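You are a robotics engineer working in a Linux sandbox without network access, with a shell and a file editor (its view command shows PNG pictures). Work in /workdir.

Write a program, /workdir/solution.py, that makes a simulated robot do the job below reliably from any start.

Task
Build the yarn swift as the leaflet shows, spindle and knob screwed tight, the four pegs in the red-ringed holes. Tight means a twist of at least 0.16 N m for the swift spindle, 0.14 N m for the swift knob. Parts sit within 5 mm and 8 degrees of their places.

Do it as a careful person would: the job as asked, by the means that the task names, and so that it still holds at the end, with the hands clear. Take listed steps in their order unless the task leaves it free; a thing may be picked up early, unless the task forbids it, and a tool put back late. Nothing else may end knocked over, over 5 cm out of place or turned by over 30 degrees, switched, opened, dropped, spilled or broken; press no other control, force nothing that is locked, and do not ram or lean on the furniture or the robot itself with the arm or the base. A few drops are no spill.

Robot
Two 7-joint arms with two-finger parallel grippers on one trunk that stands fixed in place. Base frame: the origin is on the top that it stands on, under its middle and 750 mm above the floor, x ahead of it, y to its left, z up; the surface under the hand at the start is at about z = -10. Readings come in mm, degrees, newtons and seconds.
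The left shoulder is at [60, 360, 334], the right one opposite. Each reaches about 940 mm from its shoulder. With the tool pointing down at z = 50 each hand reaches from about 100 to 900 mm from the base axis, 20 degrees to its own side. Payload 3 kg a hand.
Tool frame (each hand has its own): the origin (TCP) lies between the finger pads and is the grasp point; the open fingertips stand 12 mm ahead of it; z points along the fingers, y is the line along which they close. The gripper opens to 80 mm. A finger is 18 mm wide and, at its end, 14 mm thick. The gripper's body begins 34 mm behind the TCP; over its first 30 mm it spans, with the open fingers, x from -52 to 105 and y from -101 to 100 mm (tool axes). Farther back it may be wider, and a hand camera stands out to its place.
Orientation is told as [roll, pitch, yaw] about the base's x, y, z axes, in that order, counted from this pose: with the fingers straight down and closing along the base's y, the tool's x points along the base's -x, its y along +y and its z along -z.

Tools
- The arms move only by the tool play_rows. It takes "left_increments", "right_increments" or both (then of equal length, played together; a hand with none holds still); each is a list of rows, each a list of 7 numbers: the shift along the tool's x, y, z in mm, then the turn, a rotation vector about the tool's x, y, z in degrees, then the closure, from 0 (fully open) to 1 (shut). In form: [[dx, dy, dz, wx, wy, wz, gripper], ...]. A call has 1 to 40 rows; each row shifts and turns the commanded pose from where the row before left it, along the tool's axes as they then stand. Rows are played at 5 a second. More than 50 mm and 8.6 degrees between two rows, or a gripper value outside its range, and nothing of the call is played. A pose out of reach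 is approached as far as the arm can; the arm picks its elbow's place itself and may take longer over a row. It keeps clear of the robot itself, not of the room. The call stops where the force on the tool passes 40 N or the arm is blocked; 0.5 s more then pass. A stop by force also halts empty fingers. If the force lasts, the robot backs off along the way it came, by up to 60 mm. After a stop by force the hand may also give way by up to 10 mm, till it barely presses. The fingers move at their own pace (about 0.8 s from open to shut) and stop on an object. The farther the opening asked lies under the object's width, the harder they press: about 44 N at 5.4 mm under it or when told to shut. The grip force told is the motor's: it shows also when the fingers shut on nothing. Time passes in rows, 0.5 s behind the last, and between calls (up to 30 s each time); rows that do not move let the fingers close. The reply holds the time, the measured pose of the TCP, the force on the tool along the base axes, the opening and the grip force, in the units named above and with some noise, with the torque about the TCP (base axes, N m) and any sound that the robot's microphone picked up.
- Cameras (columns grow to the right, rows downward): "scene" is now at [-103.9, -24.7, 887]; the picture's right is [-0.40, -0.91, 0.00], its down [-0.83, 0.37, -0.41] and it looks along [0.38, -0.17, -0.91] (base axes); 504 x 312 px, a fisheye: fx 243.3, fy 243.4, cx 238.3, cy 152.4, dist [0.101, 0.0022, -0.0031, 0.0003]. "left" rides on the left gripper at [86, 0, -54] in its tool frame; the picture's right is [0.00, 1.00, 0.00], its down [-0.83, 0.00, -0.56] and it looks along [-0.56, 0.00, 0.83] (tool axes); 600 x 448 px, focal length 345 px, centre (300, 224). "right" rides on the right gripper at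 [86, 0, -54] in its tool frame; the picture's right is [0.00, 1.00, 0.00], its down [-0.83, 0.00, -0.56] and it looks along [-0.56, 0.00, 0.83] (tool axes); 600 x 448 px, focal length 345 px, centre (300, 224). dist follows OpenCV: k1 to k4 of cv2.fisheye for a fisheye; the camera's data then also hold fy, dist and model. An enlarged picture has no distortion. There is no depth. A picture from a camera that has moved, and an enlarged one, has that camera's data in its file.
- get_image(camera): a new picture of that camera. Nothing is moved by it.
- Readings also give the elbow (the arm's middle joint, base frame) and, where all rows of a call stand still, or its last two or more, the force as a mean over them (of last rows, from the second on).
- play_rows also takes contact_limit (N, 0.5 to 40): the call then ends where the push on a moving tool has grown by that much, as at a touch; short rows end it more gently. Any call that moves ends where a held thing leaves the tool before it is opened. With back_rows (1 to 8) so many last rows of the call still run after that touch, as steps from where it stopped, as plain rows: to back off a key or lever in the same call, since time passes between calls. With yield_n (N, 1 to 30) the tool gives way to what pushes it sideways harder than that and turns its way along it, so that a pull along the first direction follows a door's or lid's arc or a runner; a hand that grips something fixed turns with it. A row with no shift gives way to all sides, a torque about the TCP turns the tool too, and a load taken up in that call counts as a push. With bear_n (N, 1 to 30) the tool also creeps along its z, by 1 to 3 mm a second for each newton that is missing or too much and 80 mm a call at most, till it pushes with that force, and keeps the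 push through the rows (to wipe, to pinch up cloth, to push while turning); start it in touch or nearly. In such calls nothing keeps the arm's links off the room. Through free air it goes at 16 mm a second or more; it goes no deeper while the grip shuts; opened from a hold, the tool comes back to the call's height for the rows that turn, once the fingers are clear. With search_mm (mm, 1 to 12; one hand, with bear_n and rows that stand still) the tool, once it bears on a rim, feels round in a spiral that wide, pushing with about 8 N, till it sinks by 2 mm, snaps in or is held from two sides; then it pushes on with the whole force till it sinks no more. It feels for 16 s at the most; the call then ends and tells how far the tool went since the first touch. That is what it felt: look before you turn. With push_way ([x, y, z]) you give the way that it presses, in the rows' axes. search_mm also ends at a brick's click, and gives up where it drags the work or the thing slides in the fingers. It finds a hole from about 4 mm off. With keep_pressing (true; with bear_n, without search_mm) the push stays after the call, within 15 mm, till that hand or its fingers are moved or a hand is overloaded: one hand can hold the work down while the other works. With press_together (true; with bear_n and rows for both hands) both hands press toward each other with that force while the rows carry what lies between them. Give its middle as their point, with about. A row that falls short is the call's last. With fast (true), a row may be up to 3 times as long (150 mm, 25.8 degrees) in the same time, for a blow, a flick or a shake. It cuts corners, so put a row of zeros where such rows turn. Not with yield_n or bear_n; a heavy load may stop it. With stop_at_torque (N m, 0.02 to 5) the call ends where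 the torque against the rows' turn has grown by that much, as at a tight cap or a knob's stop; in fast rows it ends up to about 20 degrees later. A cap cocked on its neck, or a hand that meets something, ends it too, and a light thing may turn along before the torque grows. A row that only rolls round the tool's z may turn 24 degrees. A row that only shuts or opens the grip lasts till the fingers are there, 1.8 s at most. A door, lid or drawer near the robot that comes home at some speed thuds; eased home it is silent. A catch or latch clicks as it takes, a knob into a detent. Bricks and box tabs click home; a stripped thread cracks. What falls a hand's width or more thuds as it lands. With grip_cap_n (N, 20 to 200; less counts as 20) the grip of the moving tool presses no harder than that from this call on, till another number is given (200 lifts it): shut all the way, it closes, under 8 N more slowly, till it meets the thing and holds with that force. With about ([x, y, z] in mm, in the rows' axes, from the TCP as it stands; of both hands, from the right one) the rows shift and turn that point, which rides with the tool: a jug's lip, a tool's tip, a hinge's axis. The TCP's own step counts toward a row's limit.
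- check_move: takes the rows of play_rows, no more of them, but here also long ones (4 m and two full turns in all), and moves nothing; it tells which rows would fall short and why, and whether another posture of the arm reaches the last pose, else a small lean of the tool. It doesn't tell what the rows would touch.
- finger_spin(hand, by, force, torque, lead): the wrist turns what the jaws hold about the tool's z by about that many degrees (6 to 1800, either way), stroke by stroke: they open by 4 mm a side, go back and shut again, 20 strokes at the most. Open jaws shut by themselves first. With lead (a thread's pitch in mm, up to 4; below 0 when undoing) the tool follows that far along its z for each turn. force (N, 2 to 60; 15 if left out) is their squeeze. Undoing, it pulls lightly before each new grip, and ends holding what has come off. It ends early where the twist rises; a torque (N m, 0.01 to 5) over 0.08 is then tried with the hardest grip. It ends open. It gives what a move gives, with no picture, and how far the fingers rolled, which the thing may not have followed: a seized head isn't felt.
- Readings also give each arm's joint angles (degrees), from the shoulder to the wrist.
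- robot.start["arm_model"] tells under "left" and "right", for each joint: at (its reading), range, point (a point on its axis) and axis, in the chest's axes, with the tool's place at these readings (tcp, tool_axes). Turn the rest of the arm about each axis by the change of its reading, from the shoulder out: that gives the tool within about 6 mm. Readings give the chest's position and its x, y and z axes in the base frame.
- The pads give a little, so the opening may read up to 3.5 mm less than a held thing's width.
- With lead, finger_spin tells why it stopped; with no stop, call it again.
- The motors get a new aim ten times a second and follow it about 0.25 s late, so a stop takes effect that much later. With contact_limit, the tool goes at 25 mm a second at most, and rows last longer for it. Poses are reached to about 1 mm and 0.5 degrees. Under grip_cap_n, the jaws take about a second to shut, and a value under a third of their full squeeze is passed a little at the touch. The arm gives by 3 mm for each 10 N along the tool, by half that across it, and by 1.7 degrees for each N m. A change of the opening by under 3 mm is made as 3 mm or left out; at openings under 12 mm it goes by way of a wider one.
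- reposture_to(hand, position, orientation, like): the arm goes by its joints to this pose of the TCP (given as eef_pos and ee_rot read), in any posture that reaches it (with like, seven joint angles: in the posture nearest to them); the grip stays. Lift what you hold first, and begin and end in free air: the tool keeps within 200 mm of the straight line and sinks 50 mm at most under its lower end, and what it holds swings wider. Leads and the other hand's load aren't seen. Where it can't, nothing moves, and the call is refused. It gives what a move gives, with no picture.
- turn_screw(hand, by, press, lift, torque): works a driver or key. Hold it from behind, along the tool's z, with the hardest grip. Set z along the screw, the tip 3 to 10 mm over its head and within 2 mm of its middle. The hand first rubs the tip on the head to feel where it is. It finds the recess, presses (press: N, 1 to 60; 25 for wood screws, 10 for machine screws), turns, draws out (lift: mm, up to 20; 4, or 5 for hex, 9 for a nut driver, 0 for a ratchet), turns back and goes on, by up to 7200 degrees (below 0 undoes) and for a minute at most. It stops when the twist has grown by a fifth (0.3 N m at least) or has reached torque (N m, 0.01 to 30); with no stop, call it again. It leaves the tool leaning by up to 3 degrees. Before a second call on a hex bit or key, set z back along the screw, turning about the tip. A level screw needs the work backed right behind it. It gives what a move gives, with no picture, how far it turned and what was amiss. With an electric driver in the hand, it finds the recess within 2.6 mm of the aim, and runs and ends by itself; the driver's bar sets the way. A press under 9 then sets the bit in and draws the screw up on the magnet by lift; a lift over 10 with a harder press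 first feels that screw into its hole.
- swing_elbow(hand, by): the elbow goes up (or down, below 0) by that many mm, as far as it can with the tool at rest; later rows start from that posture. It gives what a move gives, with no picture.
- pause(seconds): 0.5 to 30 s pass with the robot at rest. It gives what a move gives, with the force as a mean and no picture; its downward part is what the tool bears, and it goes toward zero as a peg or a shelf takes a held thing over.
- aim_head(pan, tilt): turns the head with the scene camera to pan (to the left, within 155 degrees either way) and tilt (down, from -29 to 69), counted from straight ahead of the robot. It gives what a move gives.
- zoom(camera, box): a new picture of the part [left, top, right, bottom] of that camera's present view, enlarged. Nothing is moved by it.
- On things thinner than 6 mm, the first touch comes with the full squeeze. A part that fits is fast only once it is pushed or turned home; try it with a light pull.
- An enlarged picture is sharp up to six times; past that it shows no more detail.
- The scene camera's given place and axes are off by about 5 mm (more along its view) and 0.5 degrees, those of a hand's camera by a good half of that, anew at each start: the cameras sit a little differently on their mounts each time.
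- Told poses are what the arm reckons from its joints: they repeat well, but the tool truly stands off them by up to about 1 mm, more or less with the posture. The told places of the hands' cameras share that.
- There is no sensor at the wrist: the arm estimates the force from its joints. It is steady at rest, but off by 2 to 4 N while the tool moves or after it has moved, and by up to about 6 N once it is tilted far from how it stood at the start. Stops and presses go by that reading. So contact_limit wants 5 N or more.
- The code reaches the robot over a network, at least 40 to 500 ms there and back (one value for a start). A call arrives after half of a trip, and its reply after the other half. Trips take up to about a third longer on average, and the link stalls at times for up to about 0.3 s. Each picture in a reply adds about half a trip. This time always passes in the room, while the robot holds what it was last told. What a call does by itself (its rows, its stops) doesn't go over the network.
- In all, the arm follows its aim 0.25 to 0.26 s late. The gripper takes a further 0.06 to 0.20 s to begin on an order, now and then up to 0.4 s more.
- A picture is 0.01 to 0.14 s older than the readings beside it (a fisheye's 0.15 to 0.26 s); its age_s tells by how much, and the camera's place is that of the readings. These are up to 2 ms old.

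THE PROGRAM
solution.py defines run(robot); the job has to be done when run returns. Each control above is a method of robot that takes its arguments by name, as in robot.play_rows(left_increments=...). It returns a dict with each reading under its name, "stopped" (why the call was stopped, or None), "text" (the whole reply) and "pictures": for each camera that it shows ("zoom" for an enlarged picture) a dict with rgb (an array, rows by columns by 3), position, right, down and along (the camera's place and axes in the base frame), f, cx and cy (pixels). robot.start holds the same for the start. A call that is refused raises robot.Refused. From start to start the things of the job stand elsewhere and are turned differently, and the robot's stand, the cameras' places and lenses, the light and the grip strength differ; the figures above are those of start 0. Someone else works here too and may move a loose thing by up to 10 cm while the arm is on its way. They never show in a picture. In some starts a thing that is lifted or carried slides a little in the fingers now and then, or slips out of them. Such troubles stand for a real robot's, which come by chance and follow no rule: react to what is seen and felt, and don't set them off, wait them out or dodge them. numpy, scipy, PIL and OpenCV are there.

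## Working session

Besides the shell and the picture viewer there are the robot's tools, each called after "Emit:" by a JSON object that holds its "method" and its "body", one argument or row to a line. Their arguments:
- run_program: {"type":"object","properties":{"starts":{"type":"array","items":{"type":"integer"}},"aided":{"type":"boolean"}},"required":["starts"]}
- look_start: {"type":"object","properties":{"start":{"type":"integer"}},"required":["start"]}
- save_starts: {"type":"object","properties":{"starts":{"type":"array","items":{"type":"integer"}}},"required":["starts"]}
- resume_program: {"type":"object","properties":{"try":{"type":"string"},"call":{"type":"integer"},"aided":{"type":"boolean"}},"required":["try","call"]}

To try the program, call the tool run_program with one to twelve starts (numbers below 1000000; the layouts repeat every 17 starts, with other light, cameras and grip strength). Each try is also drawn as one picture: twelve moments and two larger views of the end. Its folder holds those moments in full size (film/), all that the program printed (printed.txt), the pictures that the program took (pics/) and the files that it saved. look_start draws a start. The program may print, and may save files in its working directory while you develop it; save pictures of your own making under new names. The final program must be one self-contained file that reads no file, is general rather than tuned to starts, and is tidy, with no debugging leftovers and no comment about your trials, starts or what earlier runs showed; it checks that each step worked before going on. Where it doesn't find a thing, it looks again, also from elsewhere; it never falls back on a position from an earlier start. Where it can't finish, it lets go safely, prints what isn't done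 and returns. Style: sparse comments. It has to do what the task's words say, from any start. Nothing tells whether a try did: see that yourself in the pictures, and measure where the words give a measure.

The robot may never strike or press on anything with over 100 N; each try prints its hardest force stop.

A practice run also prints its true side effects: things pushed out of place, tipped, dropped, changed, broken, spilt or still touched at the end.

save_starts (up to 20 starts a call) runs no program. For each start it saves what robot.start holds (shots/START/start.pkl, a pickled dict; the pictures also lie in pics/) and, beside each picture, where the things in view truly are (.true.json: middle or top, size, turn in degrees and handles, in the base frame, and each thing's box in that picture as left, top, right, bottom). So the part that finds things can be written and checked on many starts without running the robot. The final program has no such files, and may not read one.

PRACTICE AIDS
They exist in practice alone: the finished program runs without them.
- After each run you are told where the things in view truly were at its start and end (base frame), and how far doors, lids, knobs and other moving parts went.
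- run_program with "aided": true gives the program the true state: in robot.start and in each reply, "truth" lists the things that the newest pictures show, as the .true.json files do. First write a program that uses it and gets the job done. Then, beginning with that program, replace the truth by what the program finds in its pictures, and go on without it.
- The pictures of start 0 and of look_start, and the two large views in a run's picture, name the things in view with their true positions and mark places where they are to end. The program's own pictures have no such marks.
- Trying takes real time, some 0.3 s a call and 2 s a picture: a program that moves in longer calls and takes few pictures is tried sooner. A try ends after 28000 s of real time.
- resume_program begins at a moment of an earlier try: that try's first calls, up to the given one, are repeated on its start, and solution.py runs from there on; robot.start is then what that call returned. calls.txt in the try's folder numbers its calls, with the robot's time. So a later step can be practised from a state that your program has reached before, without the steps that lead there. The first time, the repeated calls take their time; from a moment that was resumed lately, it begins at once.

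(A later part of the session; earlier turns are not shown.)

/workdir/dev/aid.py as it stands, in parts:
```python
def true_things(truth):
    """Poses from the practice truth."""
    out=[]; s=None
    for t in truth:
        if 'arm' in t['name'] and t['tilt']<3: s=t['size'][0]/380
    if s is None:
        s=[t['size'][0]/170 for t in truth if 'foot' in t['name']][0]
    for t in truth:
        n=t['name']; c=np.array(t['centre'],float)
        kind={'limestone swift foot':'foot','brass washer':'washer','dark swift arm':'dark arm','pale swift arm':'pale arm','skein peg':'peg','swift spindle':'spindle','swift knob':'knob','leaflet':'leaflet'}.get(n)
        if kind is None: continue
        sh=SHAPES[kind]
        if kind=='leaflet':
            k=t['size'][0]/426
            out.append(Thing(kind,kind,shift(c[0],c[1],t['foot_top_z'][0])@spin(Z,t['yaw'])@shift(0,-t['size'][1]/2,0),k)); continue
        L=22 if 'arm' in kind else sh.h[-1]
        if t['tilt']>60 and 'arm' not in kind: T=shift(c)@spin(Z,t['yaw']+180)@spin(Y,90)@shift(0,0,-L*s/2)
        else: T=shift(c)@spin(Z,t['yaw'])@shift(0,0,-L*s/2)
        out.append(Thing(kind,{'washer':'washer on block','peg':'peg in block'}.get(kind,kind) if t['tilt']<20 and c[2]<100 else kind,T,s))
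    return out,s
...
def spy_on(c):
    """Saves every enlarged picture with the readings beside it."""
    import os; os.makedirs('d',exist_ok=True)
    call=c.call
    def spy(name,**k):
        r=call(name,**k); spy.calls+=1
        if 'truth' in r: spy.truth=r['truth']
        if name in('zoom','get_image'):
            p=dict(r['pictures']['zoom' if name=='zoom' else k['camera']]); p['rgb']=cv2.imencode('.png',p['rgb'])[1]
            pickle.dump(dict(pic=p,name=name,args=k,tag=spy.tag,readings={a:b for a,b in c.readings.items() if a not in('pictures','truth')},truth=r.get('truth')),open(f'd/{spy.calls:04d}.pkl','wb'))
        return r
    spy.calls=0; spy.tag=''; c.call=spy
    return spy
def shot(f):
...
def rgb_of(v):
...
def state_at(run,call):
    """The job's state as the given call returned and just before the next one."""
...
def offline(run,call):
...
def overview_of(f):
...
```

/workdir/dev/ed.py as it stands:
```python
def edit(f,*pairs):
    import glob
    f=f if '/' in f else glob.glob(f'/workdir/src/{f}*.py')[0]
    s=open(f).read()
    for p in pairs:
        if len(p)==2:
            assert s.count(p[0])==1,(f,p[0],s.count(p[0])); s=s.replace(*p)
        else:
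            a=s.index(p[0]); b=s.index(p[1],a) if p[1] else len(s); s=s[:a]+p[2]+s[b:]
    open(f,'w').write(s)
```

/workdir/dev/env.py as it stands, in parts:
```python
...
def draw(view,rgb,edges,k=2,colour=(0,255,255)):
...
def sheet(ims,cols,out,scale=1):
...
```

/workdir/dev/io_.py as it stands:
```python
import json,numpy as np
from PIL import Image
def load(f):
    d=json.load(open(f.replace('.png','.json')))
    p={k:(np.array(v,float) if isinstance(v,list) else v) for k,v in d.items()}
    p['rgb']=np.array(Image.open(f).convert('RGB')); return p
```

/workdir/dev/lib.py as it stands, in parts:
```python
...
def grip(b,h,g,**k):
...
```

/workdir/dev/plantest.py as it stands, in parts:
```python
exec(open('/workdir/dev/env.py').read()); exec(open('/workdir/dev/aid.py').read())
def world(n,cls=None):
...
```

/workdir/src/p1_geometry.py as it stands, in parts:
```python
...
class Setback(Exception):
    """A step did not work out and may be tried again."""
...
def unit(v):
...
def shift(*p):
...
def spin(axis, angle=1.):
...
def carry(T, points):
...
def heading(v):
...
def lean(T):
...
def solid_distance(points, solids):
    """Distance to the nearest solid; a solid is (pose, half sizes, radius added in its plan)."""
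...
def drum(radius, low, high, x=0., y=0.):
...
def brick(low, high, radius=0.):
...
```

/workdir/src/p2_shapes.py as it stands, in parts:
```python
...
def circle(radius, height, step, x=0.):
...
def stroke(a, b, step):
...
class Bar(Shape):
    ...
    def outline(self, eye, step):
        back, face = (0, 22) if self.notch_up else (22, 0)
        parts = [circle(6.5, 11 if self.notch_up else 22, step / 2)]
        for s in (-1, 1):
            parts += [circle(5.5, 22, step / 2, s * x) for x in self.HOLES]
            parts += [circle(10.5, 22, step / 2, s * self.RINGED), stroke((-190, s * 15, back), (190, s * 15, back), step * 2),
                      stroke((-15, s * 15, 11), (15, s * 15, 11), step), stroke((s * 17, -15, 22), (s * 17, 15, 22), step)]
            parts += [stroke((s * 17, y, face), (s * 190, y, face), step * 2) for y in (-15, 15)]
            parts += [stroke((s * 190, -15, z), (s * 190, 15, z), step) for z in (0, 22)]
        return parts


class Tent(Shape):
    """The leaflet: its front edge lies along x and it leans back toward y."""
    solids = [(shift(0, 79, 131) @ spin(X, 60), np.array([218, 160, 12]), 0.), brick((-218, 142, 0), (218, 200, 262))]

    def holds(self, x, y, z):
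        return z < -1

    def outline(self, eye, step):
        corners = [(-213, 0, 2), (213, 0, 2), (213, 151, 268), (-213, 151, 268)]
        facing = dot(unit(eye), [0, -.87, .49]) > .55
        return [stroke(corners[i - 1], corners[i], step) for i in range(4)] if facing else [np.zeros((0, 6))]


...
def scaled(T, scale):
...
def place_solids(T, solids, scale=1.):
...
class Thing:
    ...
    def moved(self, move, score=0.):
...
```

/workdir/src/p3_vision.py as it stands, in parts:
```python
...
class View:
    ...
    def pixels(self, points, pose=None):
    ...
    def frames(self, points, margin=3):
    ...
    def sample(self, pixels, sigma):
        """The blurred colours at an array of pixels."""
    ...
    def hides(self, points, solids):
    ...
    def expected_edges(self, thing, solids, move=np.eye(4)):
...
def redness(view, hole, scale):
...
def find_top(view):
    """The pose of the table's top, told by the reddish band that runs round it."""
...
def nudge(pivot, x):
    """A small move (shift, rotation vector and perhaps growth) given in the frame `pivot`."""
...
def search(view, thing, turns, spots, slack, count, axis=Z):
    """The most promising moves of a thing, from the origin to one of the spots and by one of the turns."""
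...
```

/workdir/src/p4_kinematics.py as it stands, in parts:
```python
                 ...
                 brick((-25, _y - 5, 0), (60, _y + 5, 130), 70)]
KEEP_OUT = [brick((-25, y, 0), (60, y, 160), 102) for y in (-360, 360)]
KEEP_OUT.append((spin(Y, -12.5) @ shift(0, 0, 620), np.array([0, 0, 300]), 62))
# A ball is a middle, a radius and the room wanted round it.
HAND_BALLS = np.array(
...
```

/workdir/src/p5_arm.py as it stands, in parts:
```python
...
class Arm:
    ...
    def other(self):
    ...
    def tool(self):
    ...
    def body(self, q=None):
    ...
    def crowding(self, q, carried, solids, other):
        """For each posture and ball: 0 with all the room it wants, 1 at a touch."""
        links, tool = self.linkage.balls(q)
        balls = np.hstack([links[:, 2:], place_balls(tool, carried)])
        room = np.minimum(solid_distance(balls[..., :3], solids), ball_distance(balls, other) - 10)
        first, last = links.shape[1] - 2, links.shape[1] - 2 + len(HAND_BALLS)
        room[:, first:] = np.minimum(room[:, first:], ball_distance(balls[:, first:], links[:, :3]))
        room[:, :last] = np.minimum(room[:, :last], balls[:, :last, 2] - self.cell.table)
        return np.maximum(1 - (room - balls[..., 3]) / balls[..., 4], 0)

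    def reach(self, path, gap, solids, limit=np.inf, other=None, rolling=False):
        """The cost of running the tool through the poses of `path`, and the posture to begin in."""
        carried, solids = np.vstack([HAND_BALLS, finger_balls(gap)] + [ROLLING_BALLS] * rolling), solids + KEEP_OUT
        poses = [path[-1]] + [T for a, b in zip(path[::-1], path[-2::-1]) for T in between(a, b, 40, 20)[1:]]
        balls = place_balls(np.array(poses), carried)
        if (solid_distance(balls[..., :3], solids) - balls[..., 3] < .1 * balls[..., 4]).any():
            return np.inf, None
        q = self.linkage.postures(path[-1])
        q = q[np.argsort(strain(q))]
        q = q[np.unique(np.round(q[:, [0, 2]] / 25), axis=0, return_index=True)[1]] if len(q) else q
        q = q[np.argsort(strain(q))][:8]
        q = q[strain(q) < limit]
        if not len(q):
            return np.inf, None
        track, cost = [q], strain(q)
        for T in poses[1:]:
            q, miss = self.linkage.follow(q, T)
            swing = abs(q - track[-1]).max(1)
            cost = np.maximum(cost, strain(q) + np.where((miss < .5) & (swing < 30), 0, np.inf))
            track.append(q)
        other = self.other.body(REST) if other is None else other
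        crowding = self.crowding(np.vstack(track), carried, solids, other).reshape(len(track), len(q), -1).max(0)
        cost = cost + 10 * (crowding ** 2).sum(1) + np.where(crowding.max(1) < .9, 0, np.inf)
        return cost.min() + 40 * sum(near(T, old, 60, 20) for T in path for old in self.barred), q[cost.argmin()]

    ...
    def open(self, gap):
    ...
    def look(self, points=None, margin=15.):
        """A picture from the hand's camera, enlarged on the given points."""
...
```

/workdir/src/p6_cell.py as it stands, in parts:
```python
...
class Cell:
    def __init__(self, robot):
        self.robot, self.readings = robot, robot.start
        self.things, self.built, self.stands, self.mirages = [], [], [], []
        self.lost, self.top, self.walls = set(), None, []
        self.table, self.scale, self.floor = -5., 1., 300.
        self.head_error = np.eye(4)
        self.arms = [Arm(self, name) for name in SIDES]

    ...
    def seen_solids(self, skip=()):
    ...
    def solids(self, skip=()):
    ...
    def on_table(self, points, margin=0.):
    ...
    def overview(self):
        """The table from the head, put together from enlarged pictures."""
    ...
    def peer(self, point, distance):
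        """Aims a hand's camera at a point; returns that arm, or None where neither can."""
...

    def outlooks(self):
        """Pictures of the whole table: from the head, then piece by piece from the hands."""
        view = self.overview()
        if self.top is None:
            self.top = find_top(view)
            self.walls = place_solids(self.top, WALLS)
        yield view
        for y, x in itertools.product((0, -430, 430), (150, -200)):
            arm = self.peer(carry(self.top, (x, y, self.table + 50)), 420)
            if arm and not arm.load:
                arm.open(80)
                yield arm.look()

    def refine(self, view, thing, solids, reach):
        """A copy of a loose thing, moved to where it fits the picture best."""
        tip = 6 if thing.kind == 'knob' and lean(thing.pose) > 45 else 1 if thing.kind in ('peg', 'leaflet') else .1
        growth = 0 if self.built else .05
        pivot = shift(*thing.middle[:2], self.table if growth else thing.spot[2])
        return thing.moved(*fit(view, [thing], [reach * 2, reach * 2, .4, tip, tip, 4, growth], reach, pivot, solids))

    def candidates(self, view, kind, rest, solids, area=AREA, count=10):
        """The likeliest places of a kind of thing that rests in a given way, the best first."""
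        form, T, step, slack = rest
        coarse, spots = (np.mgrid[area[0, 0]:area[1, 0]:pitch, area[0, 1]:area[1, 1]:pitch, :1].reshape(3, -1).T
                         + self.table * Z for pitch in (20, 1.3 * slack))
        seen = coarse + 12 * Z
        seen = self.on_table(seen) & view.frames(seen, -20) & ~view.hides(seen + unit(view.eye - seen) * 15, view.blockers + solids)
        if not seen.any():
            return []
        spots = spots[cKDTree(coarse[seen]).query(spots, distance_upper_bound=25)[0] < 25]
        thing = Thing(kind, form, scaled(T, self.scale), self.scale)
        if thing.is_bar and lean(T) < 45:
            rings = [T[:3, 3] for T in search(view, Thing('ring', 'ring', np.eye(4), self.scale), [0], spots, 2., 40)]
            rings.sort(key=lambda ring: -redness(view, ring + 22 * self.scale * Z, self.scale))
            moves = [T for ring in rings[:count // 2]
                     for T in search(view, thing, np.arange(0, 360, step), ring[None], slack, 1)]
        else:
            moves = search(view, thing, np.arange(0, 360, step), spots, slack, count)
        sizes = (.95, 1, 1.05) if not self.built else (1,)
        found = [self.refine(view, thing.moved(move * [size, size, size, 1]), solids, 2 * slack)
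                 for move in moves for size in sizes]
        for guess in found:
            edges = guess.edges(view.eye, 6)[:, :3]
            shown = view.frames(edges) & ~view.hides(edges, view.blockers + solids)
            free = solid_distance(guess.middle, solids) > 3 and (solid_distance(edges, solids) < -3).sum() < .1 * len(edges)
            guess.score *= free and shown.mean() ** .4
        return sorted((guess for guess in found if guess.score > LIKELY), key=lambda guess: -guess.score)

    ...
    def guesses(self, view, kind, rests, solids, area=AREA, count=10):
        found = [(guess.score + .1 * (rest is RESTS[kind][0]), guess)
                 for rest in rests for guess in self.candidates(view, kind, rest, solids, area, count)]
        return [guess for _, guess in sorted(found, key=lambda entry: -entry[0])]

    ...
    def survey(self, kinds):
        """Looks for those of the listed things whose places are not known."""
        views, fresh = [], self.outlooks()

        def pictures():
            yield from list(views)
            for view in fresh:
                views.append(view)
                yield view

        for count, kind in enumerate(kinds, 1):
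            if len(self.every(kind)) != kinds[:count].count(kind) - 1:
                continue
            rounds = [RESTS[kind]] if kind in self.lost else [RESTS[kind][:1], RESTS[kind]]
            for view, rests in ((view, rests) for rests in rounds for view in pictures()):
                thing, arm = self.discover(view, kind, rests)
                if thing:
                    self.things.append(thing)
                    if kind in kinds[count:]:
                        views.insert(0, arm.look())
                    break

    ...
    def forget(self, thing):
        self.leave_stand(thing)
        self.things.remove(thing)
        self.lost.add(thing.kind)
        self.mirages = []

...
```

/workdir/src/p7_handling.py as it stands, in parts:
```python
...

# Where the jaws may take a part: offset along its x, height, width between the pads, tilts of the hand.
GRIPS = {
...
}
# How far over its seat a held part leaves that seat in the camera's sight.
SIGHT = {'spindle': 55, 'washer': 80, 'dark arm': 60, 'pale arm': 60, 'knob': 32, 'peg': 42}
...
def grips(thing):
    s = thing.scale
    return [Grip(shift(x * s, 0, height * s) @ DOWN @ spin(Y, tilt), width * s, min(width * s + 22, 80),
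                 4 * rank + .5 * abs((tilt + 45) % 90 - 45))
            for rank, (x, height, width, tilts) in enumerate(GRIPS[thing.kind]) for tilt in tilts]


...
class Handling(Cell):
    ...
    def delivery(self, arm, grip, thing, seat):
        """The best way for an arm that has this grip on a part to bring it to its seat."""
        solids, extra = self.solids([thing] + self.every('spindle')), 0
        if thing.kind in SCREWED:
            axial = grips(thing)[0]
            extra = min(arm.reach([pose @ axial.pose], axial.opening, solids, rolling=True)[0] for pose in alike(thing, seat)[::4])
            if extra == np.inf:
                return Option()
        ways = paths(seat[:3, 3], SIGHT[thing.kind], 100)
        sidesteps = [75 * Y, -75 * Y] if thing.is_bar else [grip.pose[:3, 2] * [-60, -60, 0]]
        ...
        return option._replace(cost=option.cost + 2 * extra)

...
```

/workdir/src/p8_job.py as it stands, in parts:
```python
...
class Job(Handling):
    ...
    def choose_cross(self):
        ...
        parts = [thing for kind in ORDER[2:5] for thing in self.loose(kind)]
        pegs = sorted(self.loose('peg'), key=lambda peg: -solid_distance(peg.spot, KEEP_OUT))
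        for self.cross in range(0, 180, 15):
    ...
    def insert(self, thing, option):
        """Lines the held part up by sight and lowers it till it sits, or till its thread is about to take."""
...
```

```bash
cd /workdir && python dev/rd.py 038_start128 577 592 left j | grep -v zoom; python dev/rd.py 038_start128 596 600 left j | grep -v zoom;  python dev/sh.py 038_start130 3 .7 337 343 344; cp /tmp/s.png /tmp/s1.png; python dev/sh.py 038_start129 2 .7 386; python - <<'E'
from PIL import Image
import glob
a=Image.open('/tmp/s1.png'); b=Image.open('/tmp/s.png'); c=Image.open(sorted(glob.glob('/workdir/runs/038_start129/film/*'))[-1])
W=Image.new('RGB',(1260,630)); W.paste(a,(0,0)); W.paste(b,(0,315)); W.paste(c,(425,315)); W.save('/tmp/s.png')
E
```

```text
577 play_r [ 167.6 -294.9  130.7] [   0.  -30. -150.] F [2.4 1.4 1.7] gap 34.6 [  72.3   33.     4.3  105.4   42.4   41.2 -106.8]
579 play_r [ 166.4 -296.3  130.7] [  -0.2  -29.3 -149.9] F [2.3 0.9 2.2] gap 34.6 [  72.8   33.1    3.9  105.1   41.5   41.3 -105.7]
580 play_r [ 167.5 -296.3  130.7] [   0.   -29.7 -150.1] F [2.  1.8 2.1] gap 34.6 [  72.4   33.1    4.2  105.1   42.    41.3 -106.4]
581 play_r [ 166.5 -296.4  130.6] [   0.   -29.7 -150.1] F [1.4 1.7 2.5] gap 34.6 [  72.5   33.1    4.3  105.2   42.    41.2 -106.3]
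582 play_r [ 167.1 -295.4   87.1] [   0.   -29.7 -150. ] F [0.8 1.2 1.4] gap 34.6 [  71.3   38.     5.9  104.1   43.4   37.7 -109.2]
583 play_r [ 167.  -295.4   87.3] [   0.   -29.7 -150.1] F [0.9 1.2 1.3] gap 34.6 [  71.3   38.     5.9  104.2   43.4   37.8 -109.2]
584 play_r [ 167.  -295.4   87.3] [   0.   -29.7 -150.1] F [0.8 1.2 1.3] gap 34.6 [  71.3   38.     5.9  104.2   43.4   37.8 -109.2]
585 play_r [ 166.9 -296.4  131. ] [  -0.4  -29.5 -149.8] F [ 1.7 -0.1  1.4] gap 34.6 [  71.5   33.2    5.3  105.    40.7   41.2 -105.2]
586 play_r [ 167.5 -295.5  253.2] [  -0.4  -29.5 -149.8] F [1.7 0.3 0.6] gap 34.6 [ 72.4  21.8   2.9 104.1  35.6  52.  -96.7]
587 play_r [ 167.4 -295.6  253.2] [  -0.4  -29.5 -149.8] F [1.7 0.4 0.6] gap 34.6 [ 72.4  21.8   2.9 104.1  35.7  52.  -96.7]
588 repost [ 166.5 -296.2  253.1] [   0.1  -29.6 -120.2] F [ 1.9 -0.8  1. ] gap 34.6 [ 90.6  17.6 -12.3 113.9  44.   33.2 -74.7]
589 play_r [ 166.6 -296.2  253.4] [   0.1  -29.7 -120.1] F [ 1.9 -0.4  0.9] gap 34.6 [ 90.6  17.5 -12.3 113.9  44.   33.1 -74.7]
590 play_r [ 166.9 -295.9  160.6] [   0.1  -29.7 -120.1] F [1.7 1.  2.6] gap 34.6 [ 85.7  26.8  -5.7 113.4  54.2  25.6 -85.8]
591 play_r [ 166.9 -296.   160.9] [   0.1  -29.7 -120.1] F [1.7 1.  2.6] gap 34.6 [ 85.7  26.8  -5.7 113.4  54.2  25.7 -85.8]
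592 play_r [ 166.9 -295.9  159.9] [   0.1  -29.7 -120.1] F [2.1 1.1 2.4] gap 34.6 [ 85.7  26.9  -5.6 113.4  54.4  25.6 -85.9]
596 play_r [ 254.7 -243.3  210.4] [  -0.1  -29.9 -179.8] F [2.4 0.5 2.3] gap 34.6 [  69.8   29.7   -5.9   95.    31.2   72.4 -129.6]
598 play_r [ 171.1 -292.3  134.3] [ -0.2 -29.4 179.7] F [1.6 0.8 2. ] gap 34.6 [  74.4   38.6   -0.8   92.4   32.5   62.5 -125.4]
599 play_r [ 171.2 -292.2  134.5] [ -0.2 -29.4 179.7] F [1.6 0.7 1.9] gap 34.6 [  74.4   38.6   -0.8   92.4   32.5   62.5 -125.4]
600 play_r [ 171.3 -292.2  134.4] [ -0.2 -29.4 179.7] F [1.6 0.8 2. ] gap 34.6 [  74.4   38.6   -0.8   92.4   32.5   62.5 -125.4]
```

View /tmp/s.png

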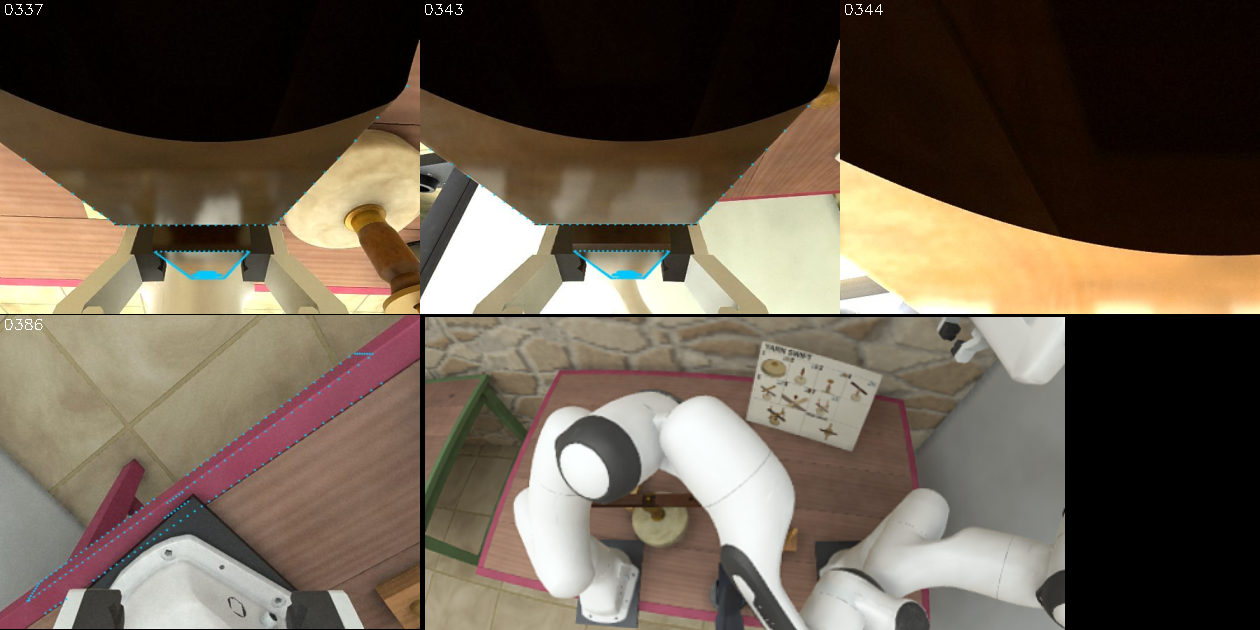

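```bash
cd /workdir && python dev/rd.py 038_start130 331 341 right | grep -v zoom; cat > /tmp/t.py <<'E'
exec(open('/workdir/dev/env.py').read()); exec(open('/workdir/dev/aid.py').read())
for c in (325,335,341): print(c,[{k:v for k,v in t.items() if k in('centre','yaw','tilt','size','foot_top_z')} for t in shot(f'/workdir/runs/038_start130/d/{c:04d}.pkl')['truth'] if 'dark' in t['name']])
for c in (332,333,334): print(state_at('038_start130',c)['readings']['text'][:60].replace('\n',' '),state_at('038_start130',c)['readings']['right_torque'])
for f in sorted(glob.glob('/workdir/runs/038_start129/d/03[67]*.pkl'))[:1]: print(f,[{k:v for k,v in t.items() if k in('centre','yaw','tilt','size','foot_top_z')} for t in shot(f)['truth'] if 'pale' in t['name']])
ims=[shot(f'/workdir/runs/038_start130/d/{c:04d}.pkl')['pic']['rgb'] for c in (323,325,335)]
c,v=overview_of(f); ims.append(rgb_of(v)[350:798,300:900])
sheet(ims,4,'/tmp/s.png',.6)
E
python /tmp/t.py
```

```text
331 play_r [298.3 345.4  12.7] [   0.    -0.3 -180. ] F [-0.7  0.4  2.5] gap 51.0
332 play_r [298.1 345.4  12.9] [   0.    -0.3 -180. ] F [-0.7  0.1  2.4] gap 30.2
333 play_r [298.5 345.   39.6] [  0.1  -0.1 179.9] F [-1.3  0.4 -3.2] gap 30.2
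334 play_r [298.5 345.  183.5] [   0.    -0.4 -180. ] F [-0.6  0.2  0.7] gap 30.2
338 repost [298.8 345.  262.6] [   0.1   -0.5 -180. ] F [-0.9  1.3 -0.4] gap 30.2
339 repost [231.9 114.9 265.2] [   0.3  -26.3 -105.4] F [-0.5  2.2 -0.8] gap 30.2
340 play_r [232.  115.1 265.1] [   0.4  -26.3 -105.5] F [-0.5  2.2 -0.8] gap 30.2
325 [{'centre': [334.0, 345.0, 9.0], 'size': [383.0, 30.0, 22.0], 'yaw': 0.0, 'tilt': 0, 'foot_top_z': [-2.0, 20.0]}]
335 [{'centre': [335.0, 345.0, 190.0], 'size': [383.0, 30.0, 22.0], 'yaw': 0.0, 'tilt': 26, 'foot_top_z': [97.0, 284.0]}]
341 [{'centre': [241.0, 150.0, 255.0], 'size': [383.0, 30.0, 22.0], 'yaw': 75.0, 'tilt': 0, 'foot_top_z': [244.0, 267.0]}]
time: 646.7 left_eef_pos: [165.1, 234.5, 718.6] left_ee_rot: [-0.23, -0.31, 0.02]
time: 648.1 left_eef_pos: [165.1, 234.4, 718.6] left_ee_rot: [-0.2, -0.36, 0.03]
time: 651.0 left_eef_pos: [165.1, 234.4, 718.6] left_ee_rot: [-0.21, -0.09, -0.14]
/workdir/runs/038_start129/d/0364.pkl [{'centre': [444.0, 288.0, 7.0], 'size': [385.0, 30.0, 22.0], 'yaw': -7.0, 'tilt': 90, 'foot_top_z': [-9.0, 22.0]}]
```

View /tmp/s.png

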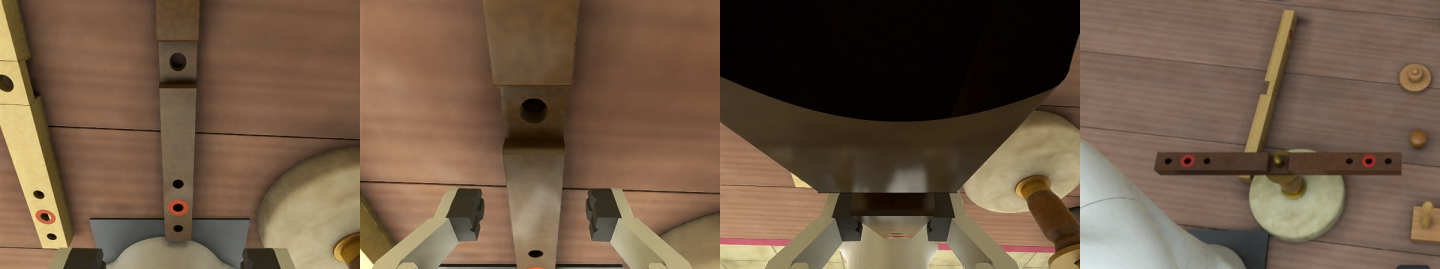

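```bash
cd /workdir && cat > /tmp/t.py <<'E'
exec(open('/workdir/dev/env.py').read()); exec(open('/workdir/dev/aid.py').read())
np.set_printoptions(precision=0,suppress=True,linewidth=200)
def rep(a,q):
    b=a.body(q); O=a.other.body()
    D=norm(b[:,None,:3]-O[None,:,:3],axis=-1)-b[:,None,3]-O[None,:,3]
    r=solid_distance(b[2:,:3],FIXTURES+KEEP_OUT)-b[2:,3]
    S=norm(b[7:,None,:3]-b[None,:3,:3],axis=-1)-b[7:,None,3]-b[None,:3,3]
    f=lambda M:tuple(map(int,np.unravel_index(M.argmin(),M.shape)))
    print('other %.0f'%D.min(),f(D),'fix %.0f'%r.min(),r.argmin()+2,b[r.argmin()+2,:3],'self %.0f'%S.min(),f(S))
for c in (583,591,599):
    j=offline('038_start128',c); rep(j.arms[0],j.arms[0].joints)
j=offline('038_start128',606); rep(j.arms[1],np.array([93.,-83,-67,165,-29,117,-123]))
j=offline('038_start128',625); rep(j.arms[1],j.arms[1].joints)
for c in range(640,698,1):
    j=offline('038_start121',c)
    if j.arms[0].tool[2,3]<100 and j.arms[0].closure==1: rep(j.arms[0],j.arms[0].joints)
E
python /tmp/t.py; awk '$1>=118 && $1<=135' runs/038_start121/log.txt | cut -c1-140
```

```text
other 71 (8, 1) fix 5 24 [ 170. -293.  161.] self 243 (0, 2)
other 53 (8, 1) fix 3 32 [ 146. -286.  158.] self 232 (0, 2)
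other 61 (8, 0) fix 7 35 [ 169. -317.  131.] self 255 (0, 2)
other 458 (11, 0) fix 47 35 [ 172. -317.  249.] self 12 (17, 0)
other 494 (27, 0) fix 9 38 [ 168. -296.    0.] self 27 (2, 1)
other 41 (9, 1) fix 6 24 [ -38. -231.  164.] self 221 (0, 2)
other 41 (9, 1) fix 6 24 [ -38. -232.  163.] self 221 (0, 2)
 118  track l peg in block True 0.55>0.66 [  33.2 -165.    65.6] [ 0.4 -0.2 -0.1]
 122  track l peg in block True 0.63>0.62 [  -3.  -199.9   65.6] [-0.5 -0.4 -0. ]
 125   refused reposture_to it found no way there; nothing moved
 125 SETBACK no free way for the left arm
 126   refused reposture_to it found no way there; nothing moved
 126 SETBACK no free way for the left arm
```

```bash
cd /workdir && cat > /tmp/e.py <<'E'
import sys; sys.path.insert(0,'/workdir/dev')
from ed import edit
edit('p4',("KEEP_OUT = [brick","# A ball is",'''# What each arm's own control keeps it out of: the two bases and the mast.
KEEP_OUT = {side: [brick((-25, 360 * side, 0), (60, 360 * side, 160), 102), drum(109, 0, 165, 60, -360 * side),
                   brick((-25, -360 * side, 0), (60, -360 * side, 160), 102),
                   (spin(Y, -12.5) @ shift(0, 0, 620), np.array([0, 0, 300]), 62)] for side in (1, -1)}
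'''))
s=open('/workdir/src/p5_arm.py').read().replace('+ KEEP_OUT','+ KEEP_OUT[self.side]').replace("links[:, :3]))","links[:, :3]) - 15)"); open('/workdir/src/p5_arm.py','w').write(s)
edit('p8',("solid_distance(peg.spot, KEEP_OUT)","solid_distance(peg.middle, FIXTURES[4:])"))
edit('p2',("        back, face = (0, 22)","class Tent",'''        back, face = (0, 22) if self.notch_up else (22, 0)
        parts = [circle(6.5, z, step / 2) for z in (11, back)]
        for s in (-1, 1):
            parts += [circle(5.5, z, step / 2, s * x) for x in self.HOLES for z in (0, 22)]
            parts += [circle(10.5, 22, step / 2, s * self.RINGED), stroke((-190, s * 15, back), (190, s * 15, back), step * 3),
                      stroke((-15, s * 15, 11), (15, s * 15, 11), step), stroke((s * 17, -15, face), (s * 17, 15, face), step)]
            parts += [stroke((s * 190, -15, z), (s * 190, 15, z), step) for z in (0, 22)]
            for y in (-15, 15):
                parts += [stroke((s * 17, y, face), (s * 190, y, face), step * 3),
                          stroke((s * 15.2, y, 11), (s * 16, y, face), step), stroke((s * 190, y, 0), (s * 190, y, 22), step)]
        return parts


'''))
edit('p7',("# Where the jaws may take","# How far over",'''# Where the jaws may take a part: offset along its x, height, width between the pads, the hand's roll round x and its tilts.
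GRIPS = {
    'spindle': [(0, 101, 12, 0, (0,)), (0, 42, 36, 0, (-90, -75, -105, -120)), (0, 30, 36, 0, (105, 120)),
                (0, 52, 36, 0, (-90, -75, -60, 90, 75, 60))],
    'washer': [(0, 9, 56, 0, (0, 12, -12))],
    'knob': [(0, 26, 32, 0, (0, 15, -15, 30)), (0, 23, 32, 0, (-45,))],
    'peg': [(0, 89, 13, 0, (0, 15, -15, 30, -30, 45, -45)), (0, 48, 13, 0, (-90, 90, -120, 120))],
}
GRIPS['dark arm'] = GRIPS['pale arm'] = [(36, 15, 30, 0, (0,)), (46, 15, 30, 0, (0, 15, -15, -30)),
                                         (46, 11, 22, 90, (0, -15)), (46, 11, 22, -90, (0, -15)), (46, 7, 30, 180, (0, -15))]
'''),
("    return [Grip(shift(x * s, 0, height * s) @ DOWN @ spin(Y, tilt), width * s, min(width * s + 22, 80),\n                 4 * rank",
 "    return [Grip(shift(x * s, 0, height * s) @ spin(X, roll) @ DOWN @ spin(Y, tilt), width * s,\n                 min(width * s + 22, 80), 4 * rank"),
("(x, height, width, tilts)","(x, height, width, roll, tilts)"),
("""        if thing.kind in SCREWED:
            axial""","""        if solid_distance((thing.pose @ grip.pose @ arm.mount)[:3, 3], thing.solids()) < 18:
            return Option()
        if thing.kind in SCREWED:
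            axial"""))
edit('p6',("self.lost, self.top, self.walls = set(), None, []","self.lost, self.top, self.walls = {}, None, []"),
("    def outlooks(self):","    def refine(",'''    def outlooks(self, spots=()):
        """Pictures of the table: from a hand at the given spots, from the head, then piece by piece from the hands."""
        def glances(points):
            for point in points:
                arm = self.peer(np.append(point[:2], self.table + 50), 420)
                if arm:
                    yield arm.look()

        yield from glances(spots)
        view = self.overview()
        if self.top is None:
            self.top = find_top(view)
            self.walls = place_solids(self.top, WALLS)
        yield view
        yield from glances(carry(self.top, [(x, y, 0) for y in (0, -430, 430) for x in (150, -200)]))

'''),
("            guess.score *= free and","            guess.score *= free and self.on_table(guess.middle, 35) and"),
("        found = [(guess.score + .1 * (rest is RESTS[kind][0]), guess)\n",
 "        found = [(guess.score + .1 * (rest is RESTS[kind][0]) - norm(guess.middle - self.lost.get(kind, guess.middle)) / 2500, guess)\n"),
("views, fresh = [], self.outlooks()","views, fresh = [], self.outlooks([*self.lost.values()])"),
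("                    self.things.append(thing)\n                    if kind in","                    self.things.append(thing)\n                    self.lost.pop(kind, None)\n                    if kind in"),
("        self.lost.add(thing.kind)\n","        self.lost[thing.kind] = thing.middle\n"))
E
python /tmp/e.py; cat > /tmp/t.py <<'E'
exec(open('/workdir/dev/env.py').read()); exec(open('/workdir/dev/aid.py').read())
np.set_printoptions(precision=0,suppress=True,linewidth=200)
j=offline('038_start129',371); j.lost={}
c,v=overview_of('/workdir/runs/038_start129/d/0364.pkl'); v.pose=j.head_error@v.pose
for r in RESTS['pale arm']:
    t=time.time(); print([(str(g.middle),round(float(g.score),2)) for g in j.candidates(v,'pale arm',r,j.seen_solids())],round(time.time()-t))
E
python /tmp/t.py; python dev/plantest.py 2 9 6 14 7
```

```text
[] 2
[('[792. -87.   7.]', 0.54), ('[768. -82.   7.]', 0.51)] 7
[] 7
2 [361.  22.] R143/10 L4 | R4 L2 L45/2 L24 L22 L42/2 NONE | R4 L2 L59/2 L26/2 L25 L42/2 NONE | R4 L2 L45/2 L23 L24 L42/2 NONE 11s
9 [505.  81.] L128/1 R2 | L10 L1 R5 L3 L3 L23/2 L60/6 | L10 L1 R5 L3 L2 L23/2 L63/6 | L10 L1 R5 L3 L3 L24/2 L60/6 11s
6 [ 259. -221.] R134/1 R42/1 | L3 L11 R125 R30/1 R27/1 R53/5 R35/3 | R241 L11 R125 R29/1 R27/1 R256/1 R18/1 | L3 L13 R125 R29/1 R36/3 R58/5 R9 20s
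14 [408. -63.] R128/1 L3 | L4 R4 L36/2 L21/2 L28/2 L32 L29/2 | L3 R3 L20 L23/2 L28/2 L32 L29/2 | L4 R3 L20 L26/2 L31/2 L31 L29/2 17s
7 [171.  53.] L138/10 R3 | R5 L3 R5 L55/4 L53/3 L30/2 L38/4 | R4 L3 R5 L44 L57/3 L26 L38/4 | L3 L2 R5 L21/1 L28/2 L8 L38/4 15s
```

```bash
cd /workdir && cat > /tmp/t.py <<'E'
exec(open('/workdir/dev/env.py').read()); exec(open('/workdir/dev/aid.py').read())
np.set_printoptions(precision=0,suppress=True,linewidth=200)
j=offline('038_start129',371); j.lost={}
c,v=overview_of('/workdir/runs/038_start129/d/0364.pkl'); v.pose=j.head_error@v.pose
form,T,step,slack=RESTS['pale arm'][1]
th=Thing('pale arm',form,scaled(T,j.scale),j.scale)
for slack in (5,3.5,2.5):
    spots=np.mgrid[200:700:1.3*slack,60:560:1.3*slack,:1].reshape(3,-1).T+j.table*Z
    t=time.time(); M=search(v,th,np.arange(0,360,3 if slack>4 else 2),spots,slack,8); print(slack,round(time.time()-t),[('%s %d'%(m[:2,3],heading(m[:3,0]))) for m in M])
for a in (-7,173):
    g=j.refine(v,th.moved(shift(444,288,j.table)@spin(Z,a)),j.seen_solids(),10); print(a,g.middle,g.score)
rows=[]
for run,cs in (('038_start121',range(560,698)),('038_start128',(583,591,599))):
  j=offline(run,cs[0]); best=[]
  for c in cs:
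    j.readings=state_at(run,c)['readings']; a=j.arms[0]; a.load=None; b=a.body()
    d=solid_distance(b[:,:3],[drum(109,0,165,60,-360)])-b[:,3]; i=d.argmin(); best.append((round(float(d[i]),1),int(i),str(b[i,:3]),c))
  print(run,sorted(best)[:6])
E
python /tmp/t.py
```

```text
5 2 ['[226. 515.] 51', '[246. 541.] 51', '[232. 489.] -126', '[213. 463.] -126', '[258. 515.] -129', '[272. 541.] -129', '[362. 515.] -96', '[310. 508.] -105']
3.5 3 ['[218. 501.] 52', '[232. 483.] -127', '[246. 501.] -127', '[205. 483.] 52', '[259. 524.] -127', '[227. 520.] 52', '[205. 447.] -127', '[273. 542.] -127']
2.5 4 ['[232. 482.] -127', '[223. 470.] -127', '[242. 496.] -127', '[210. 489.] 52', '[258. 522.] -127', '[249. 508.] -127', '[268. 538.] -127', '[200. 476.] 52']
-7 [446. 287.   7.] 0.45154999157086884
173 [447. 287.   7.] 0.4099930812218408
038_start121 [(2.0, 22, '[  74. -229.  143.]', 632), (3.1, 22, '[  74. -228.  142.]', 633), (3.1, 22, '[  74. -228.  142.]', 634), (3.4, 22, '[  74. -227.  142.]', 631), (13.0, 22, '[  75. -228.  189.]', 628), (13.3, 22, '[  75. -228.  190.]', 629)]
038_start128 [(-4.0, 32, '[ 146. -286.  158.]', 591), (-1.6, 24, '[ 170. -293.  161.]', 583), (0.3, 35, '[ 169. -317.  131.]', 599)]
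```

```bash
cd /workdir && cat > /tmp/e.py <<'E'
import sys; sys.path.insert(0,'/workdir/dev')
from ed import edit
edit('p4',("drum(109,","drum(107.5,"))
edit('p3',("def find_top(view):","def nudge(",""),
("""    found = []
    while len(found) < count""","",'''    return peaks(best, which, spots, 5 * slack, count, axis)


def peaks(scores, turns, spots, apart, count, axis=Z):
    found = []
    while len(found) < count and len(scores) and scores.max() > .03:
        i = scores.argmax()
        found.append(shift(spots[i]) @ spin(axis, turns[i]))
        scores[norm(spots - spots[i], axis=1) < apart] = -1
    return found


def search_plan(view, marking, rectangles, height, pitch, count):
    """The poses in which weighted rectangles best match what `marking` marks in a plan of the table."""
    grid, turns, matches = np.mgrid[-500:1300:pitch, -1300:1300:pitch, :1][..., 0].T + height * Z, np.arange(-90, 90, 1.5), []
    plan = np.float32(marking(view.sample(view.pixels(grid), pitch / 2.5), grid))
    for turn in turns:
        kernel = np.zeros((201, 201), np.float32)
        for x, y, weight in rectangles:
            corners = carry(spin(Z, turn), [(x, y, 0), (-x, y, 0), (-x, -y, 0), (x, -y, 0)])
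            cv2.polylines(kernel, [np.int32(corners[:, :2] / pitch + 100.5)], True, weight)
        matches.append(cv2.filter2D(plan, -1, kernel / kernel[kernel > 0].sum(), borderType=cv2.BORDER_CONSTANT).ravel())
    return peaks(np.max(matches, 0), turns[np.argmax(matches, 0)], grid.reshape(-1, 3), 80, count)


def find_top(view):
    """The pose of the table's top, told by the reddish band that runs round it."""
    def bands(plan, _):
        return np.minimum(5 * cv2.morphologyEx(plan[..., 1] / (plan[..., 0] + .3), cv2.MORPH_TOPHAT, np.ones((6, 6))), 1)
    rims = [(*(TOP[:2] - inset), weight) for inset, weight in ((14, 1), (54, -.7), (-26, -.3))]
    for top in search_plan(view, bands, rims, 0, 10, 1):
        return top
    raise Setback('the table was not found')


def find_streaks(view, height, scale, free):
    """The poses in which something of an arm's size stands out from the free part of the table."""
    def streaks(plan, grid):
        plan = np.uint8(np.clip(100 * plan + [0, 100, 100], 0, 255))
        return np.minimum(norm(np.float32(plan) - cv2.medianBlur(plan, 15), axis=-1) / 20, 1) * free(grid)
    length = 190 * scale
    return search_plan(view, streaks, [(length - 5, 2, 1), (length - 5, 8, 1), (length + 20, 30, -1)], height, 6, 3)
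'''))
edit('p6',("        coarse, spots = (np.mgrid","        sizes = (.95",'''        coarse, spots = (np.mgrid[area[0, 0]:area[1, 0]:pitch, area[0, 1]:area[1, 1]:pitch, :1].reshape(3, -1).T
                         + self.table * Z for pitch in (20, 1.3 * slack))
        coarse = coarse[self.on_table(coarse, 35) & view.frames(coarse, -20)] + 12 * Z
        seen = cKDTree(coarse[~view.hides(coarse + unit(view.eye - coarse) * 15, view.blockers + solids), :2])
        thing = Thing(kind, form, scaled(T, self.scale), self.scale)

        def free(points):
            return seen.query(points[..., :2], distance_upper_bound=25)[0] < 25

        spots = spots[free(spots)]
        if not thing.is_bar:
            moves = search(view, thing, np.arange(0, 360, step), spots, slack, count)
        elif lean(T) < 45:
            rings = [T[:3, 3] for T in search(view, Thing('ring', 'ring', np.eye(4), self.scale), [0], spots, 2., 40)]
            rings.sort(key=lambda ring: -redness(view, ring + 22 * self.scale * Z, self.scale))
            moves = [T for ring in rings[:count // 2]
                     for T in search(view, thing, np.arange(0, 360, step), ring[None], slack, 1)]
        else:
            streaks = find_streaks(view, self.table + 18, self.scale, lambda grid: free(grid) & (solid_distance(grid, solids) > 8))
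            moves = [T @ shift(along, 0, -18) @ spin(Z, turn) for T in streaks
                     for along in range(-45, 46, 15) for turn in range(0, 360, step)]
'''),
("            free = solid_distance(guess.middle, solids) > 3 and","            apart = solid_distance(guess.middle, solids) > 3 and"),
("guess.score *= free and self","guess.score *= apart and self"))
edit('p2',("spin(X, 90), 3, 5.)","spin(X, 90), 180, 5.)"),("spin(X, 180), 3, 5.)","spin(X, 180), 360, 5.)"))
E
python /tmp/e.py; cat > /tmp/t.py <<'E'
exec(open('/workdir/dev/env.py').read()); exec(open('/workdir/dev/aid.py').read())
np.set_printoptions(precision=0,suppress=True,linewidth=200)
import resource
j=offline('038_start129',371); j.lost={}
c,v=overview_of('/workdir/runs/038_start129/d/0364.pkl'); v.pose=j.head_error@v.pose
print(find_top(v)[:3,3])
im=rgb_of(v).copy()
for r in RESTS['pale arm']:
    t=time.time(); G=j.candidates(v,'pale arm',r,j.seen_solids()); print([(str(g.middle),round(float(g.score),2)) for g in G],round(time.time()-t))
    if G and lean(r[1])<100: im=draw(v,im,v.expected_edges(G[0],j.seen_solids()),1,(0,200,255))
print(resource.getrusage(0).ru_maxrss/1e3)
Image.fromarray(cv2.resize(np.rot90(im[350:700,560:760]),None,fx=3,fy=3)).save('/tmp/s.png')
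E
python /tmp/t.py
```

```text
[380.  70.   0.]
[] 2
[] 6
[] 4
391.496
```

View /tmp/s.png

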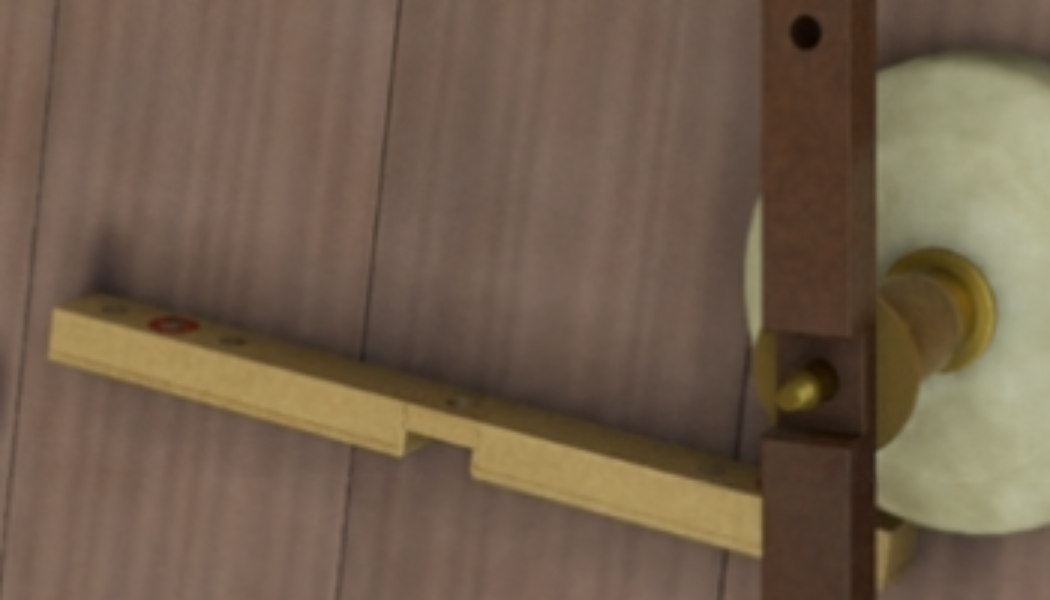

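```bash
cd /workdir && cat > /tmp/t.py <<'E'
exec(open('/workdir/dev/env.py').read()); exec(open('/workdir/dev/aid.py').read())
np.set_printoptions(precision=0,suppress=True,linewidth=200)
j=offline('038_start129',371); j.lost={}
c,v=overview_of('/workdir/runs/038_start129/d/0364.pkl'); v.pose=j.head_error@v.pose
fs=find_streaks
def find_streaks(*a):
    r=fs(*a); print([(str(T[:3,3]),heading(T[:3,0]).round()) for T in r]); return r
rf=Cell.refine; R=[]
def refine(s,*a):
    r=rf(s,*a); R.append((r.score,r)); return r
Cell.refine=refine
j.candidates(v,'pale arm',RESTS['pale arm'][1],j.seen_solids()); R.sort(key=lambda r:-r[0])
for s,g in R[:4]: print(s,g.score,g.middle,heading(g.pose[:3,0]))
im=draw(v,rgb_of(v).copy(),v.expected_edges(R[0][1],j.seen_solids()),3,(0,200,255))
Image.fromarray(np.rot90(im[1050:2100,1830:2130])).save('/tmp/s.png')
E
python /tmp/t.py
```

```text
[('[ 544. -676.   10.]', np.float64(-7.0)), ('[820.  98.  10.]', np.float64(82.0)), ('[832. 194.  10.]', np.float64(82.0))]
0.18590435789546633 0.18590435789546633 [813.  94.   7.] -97.76345073930575
0.1716714894242356 0.16080947214974659 [809.  69.   7.] 82.04878891378354
0.16342024558307297 0.15713933775625538 [811.  80.   7.] -97.65289098605508
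0.16101796323612283 0.16101796323612283 [816.  93.   7.] 81.73312149210075
```

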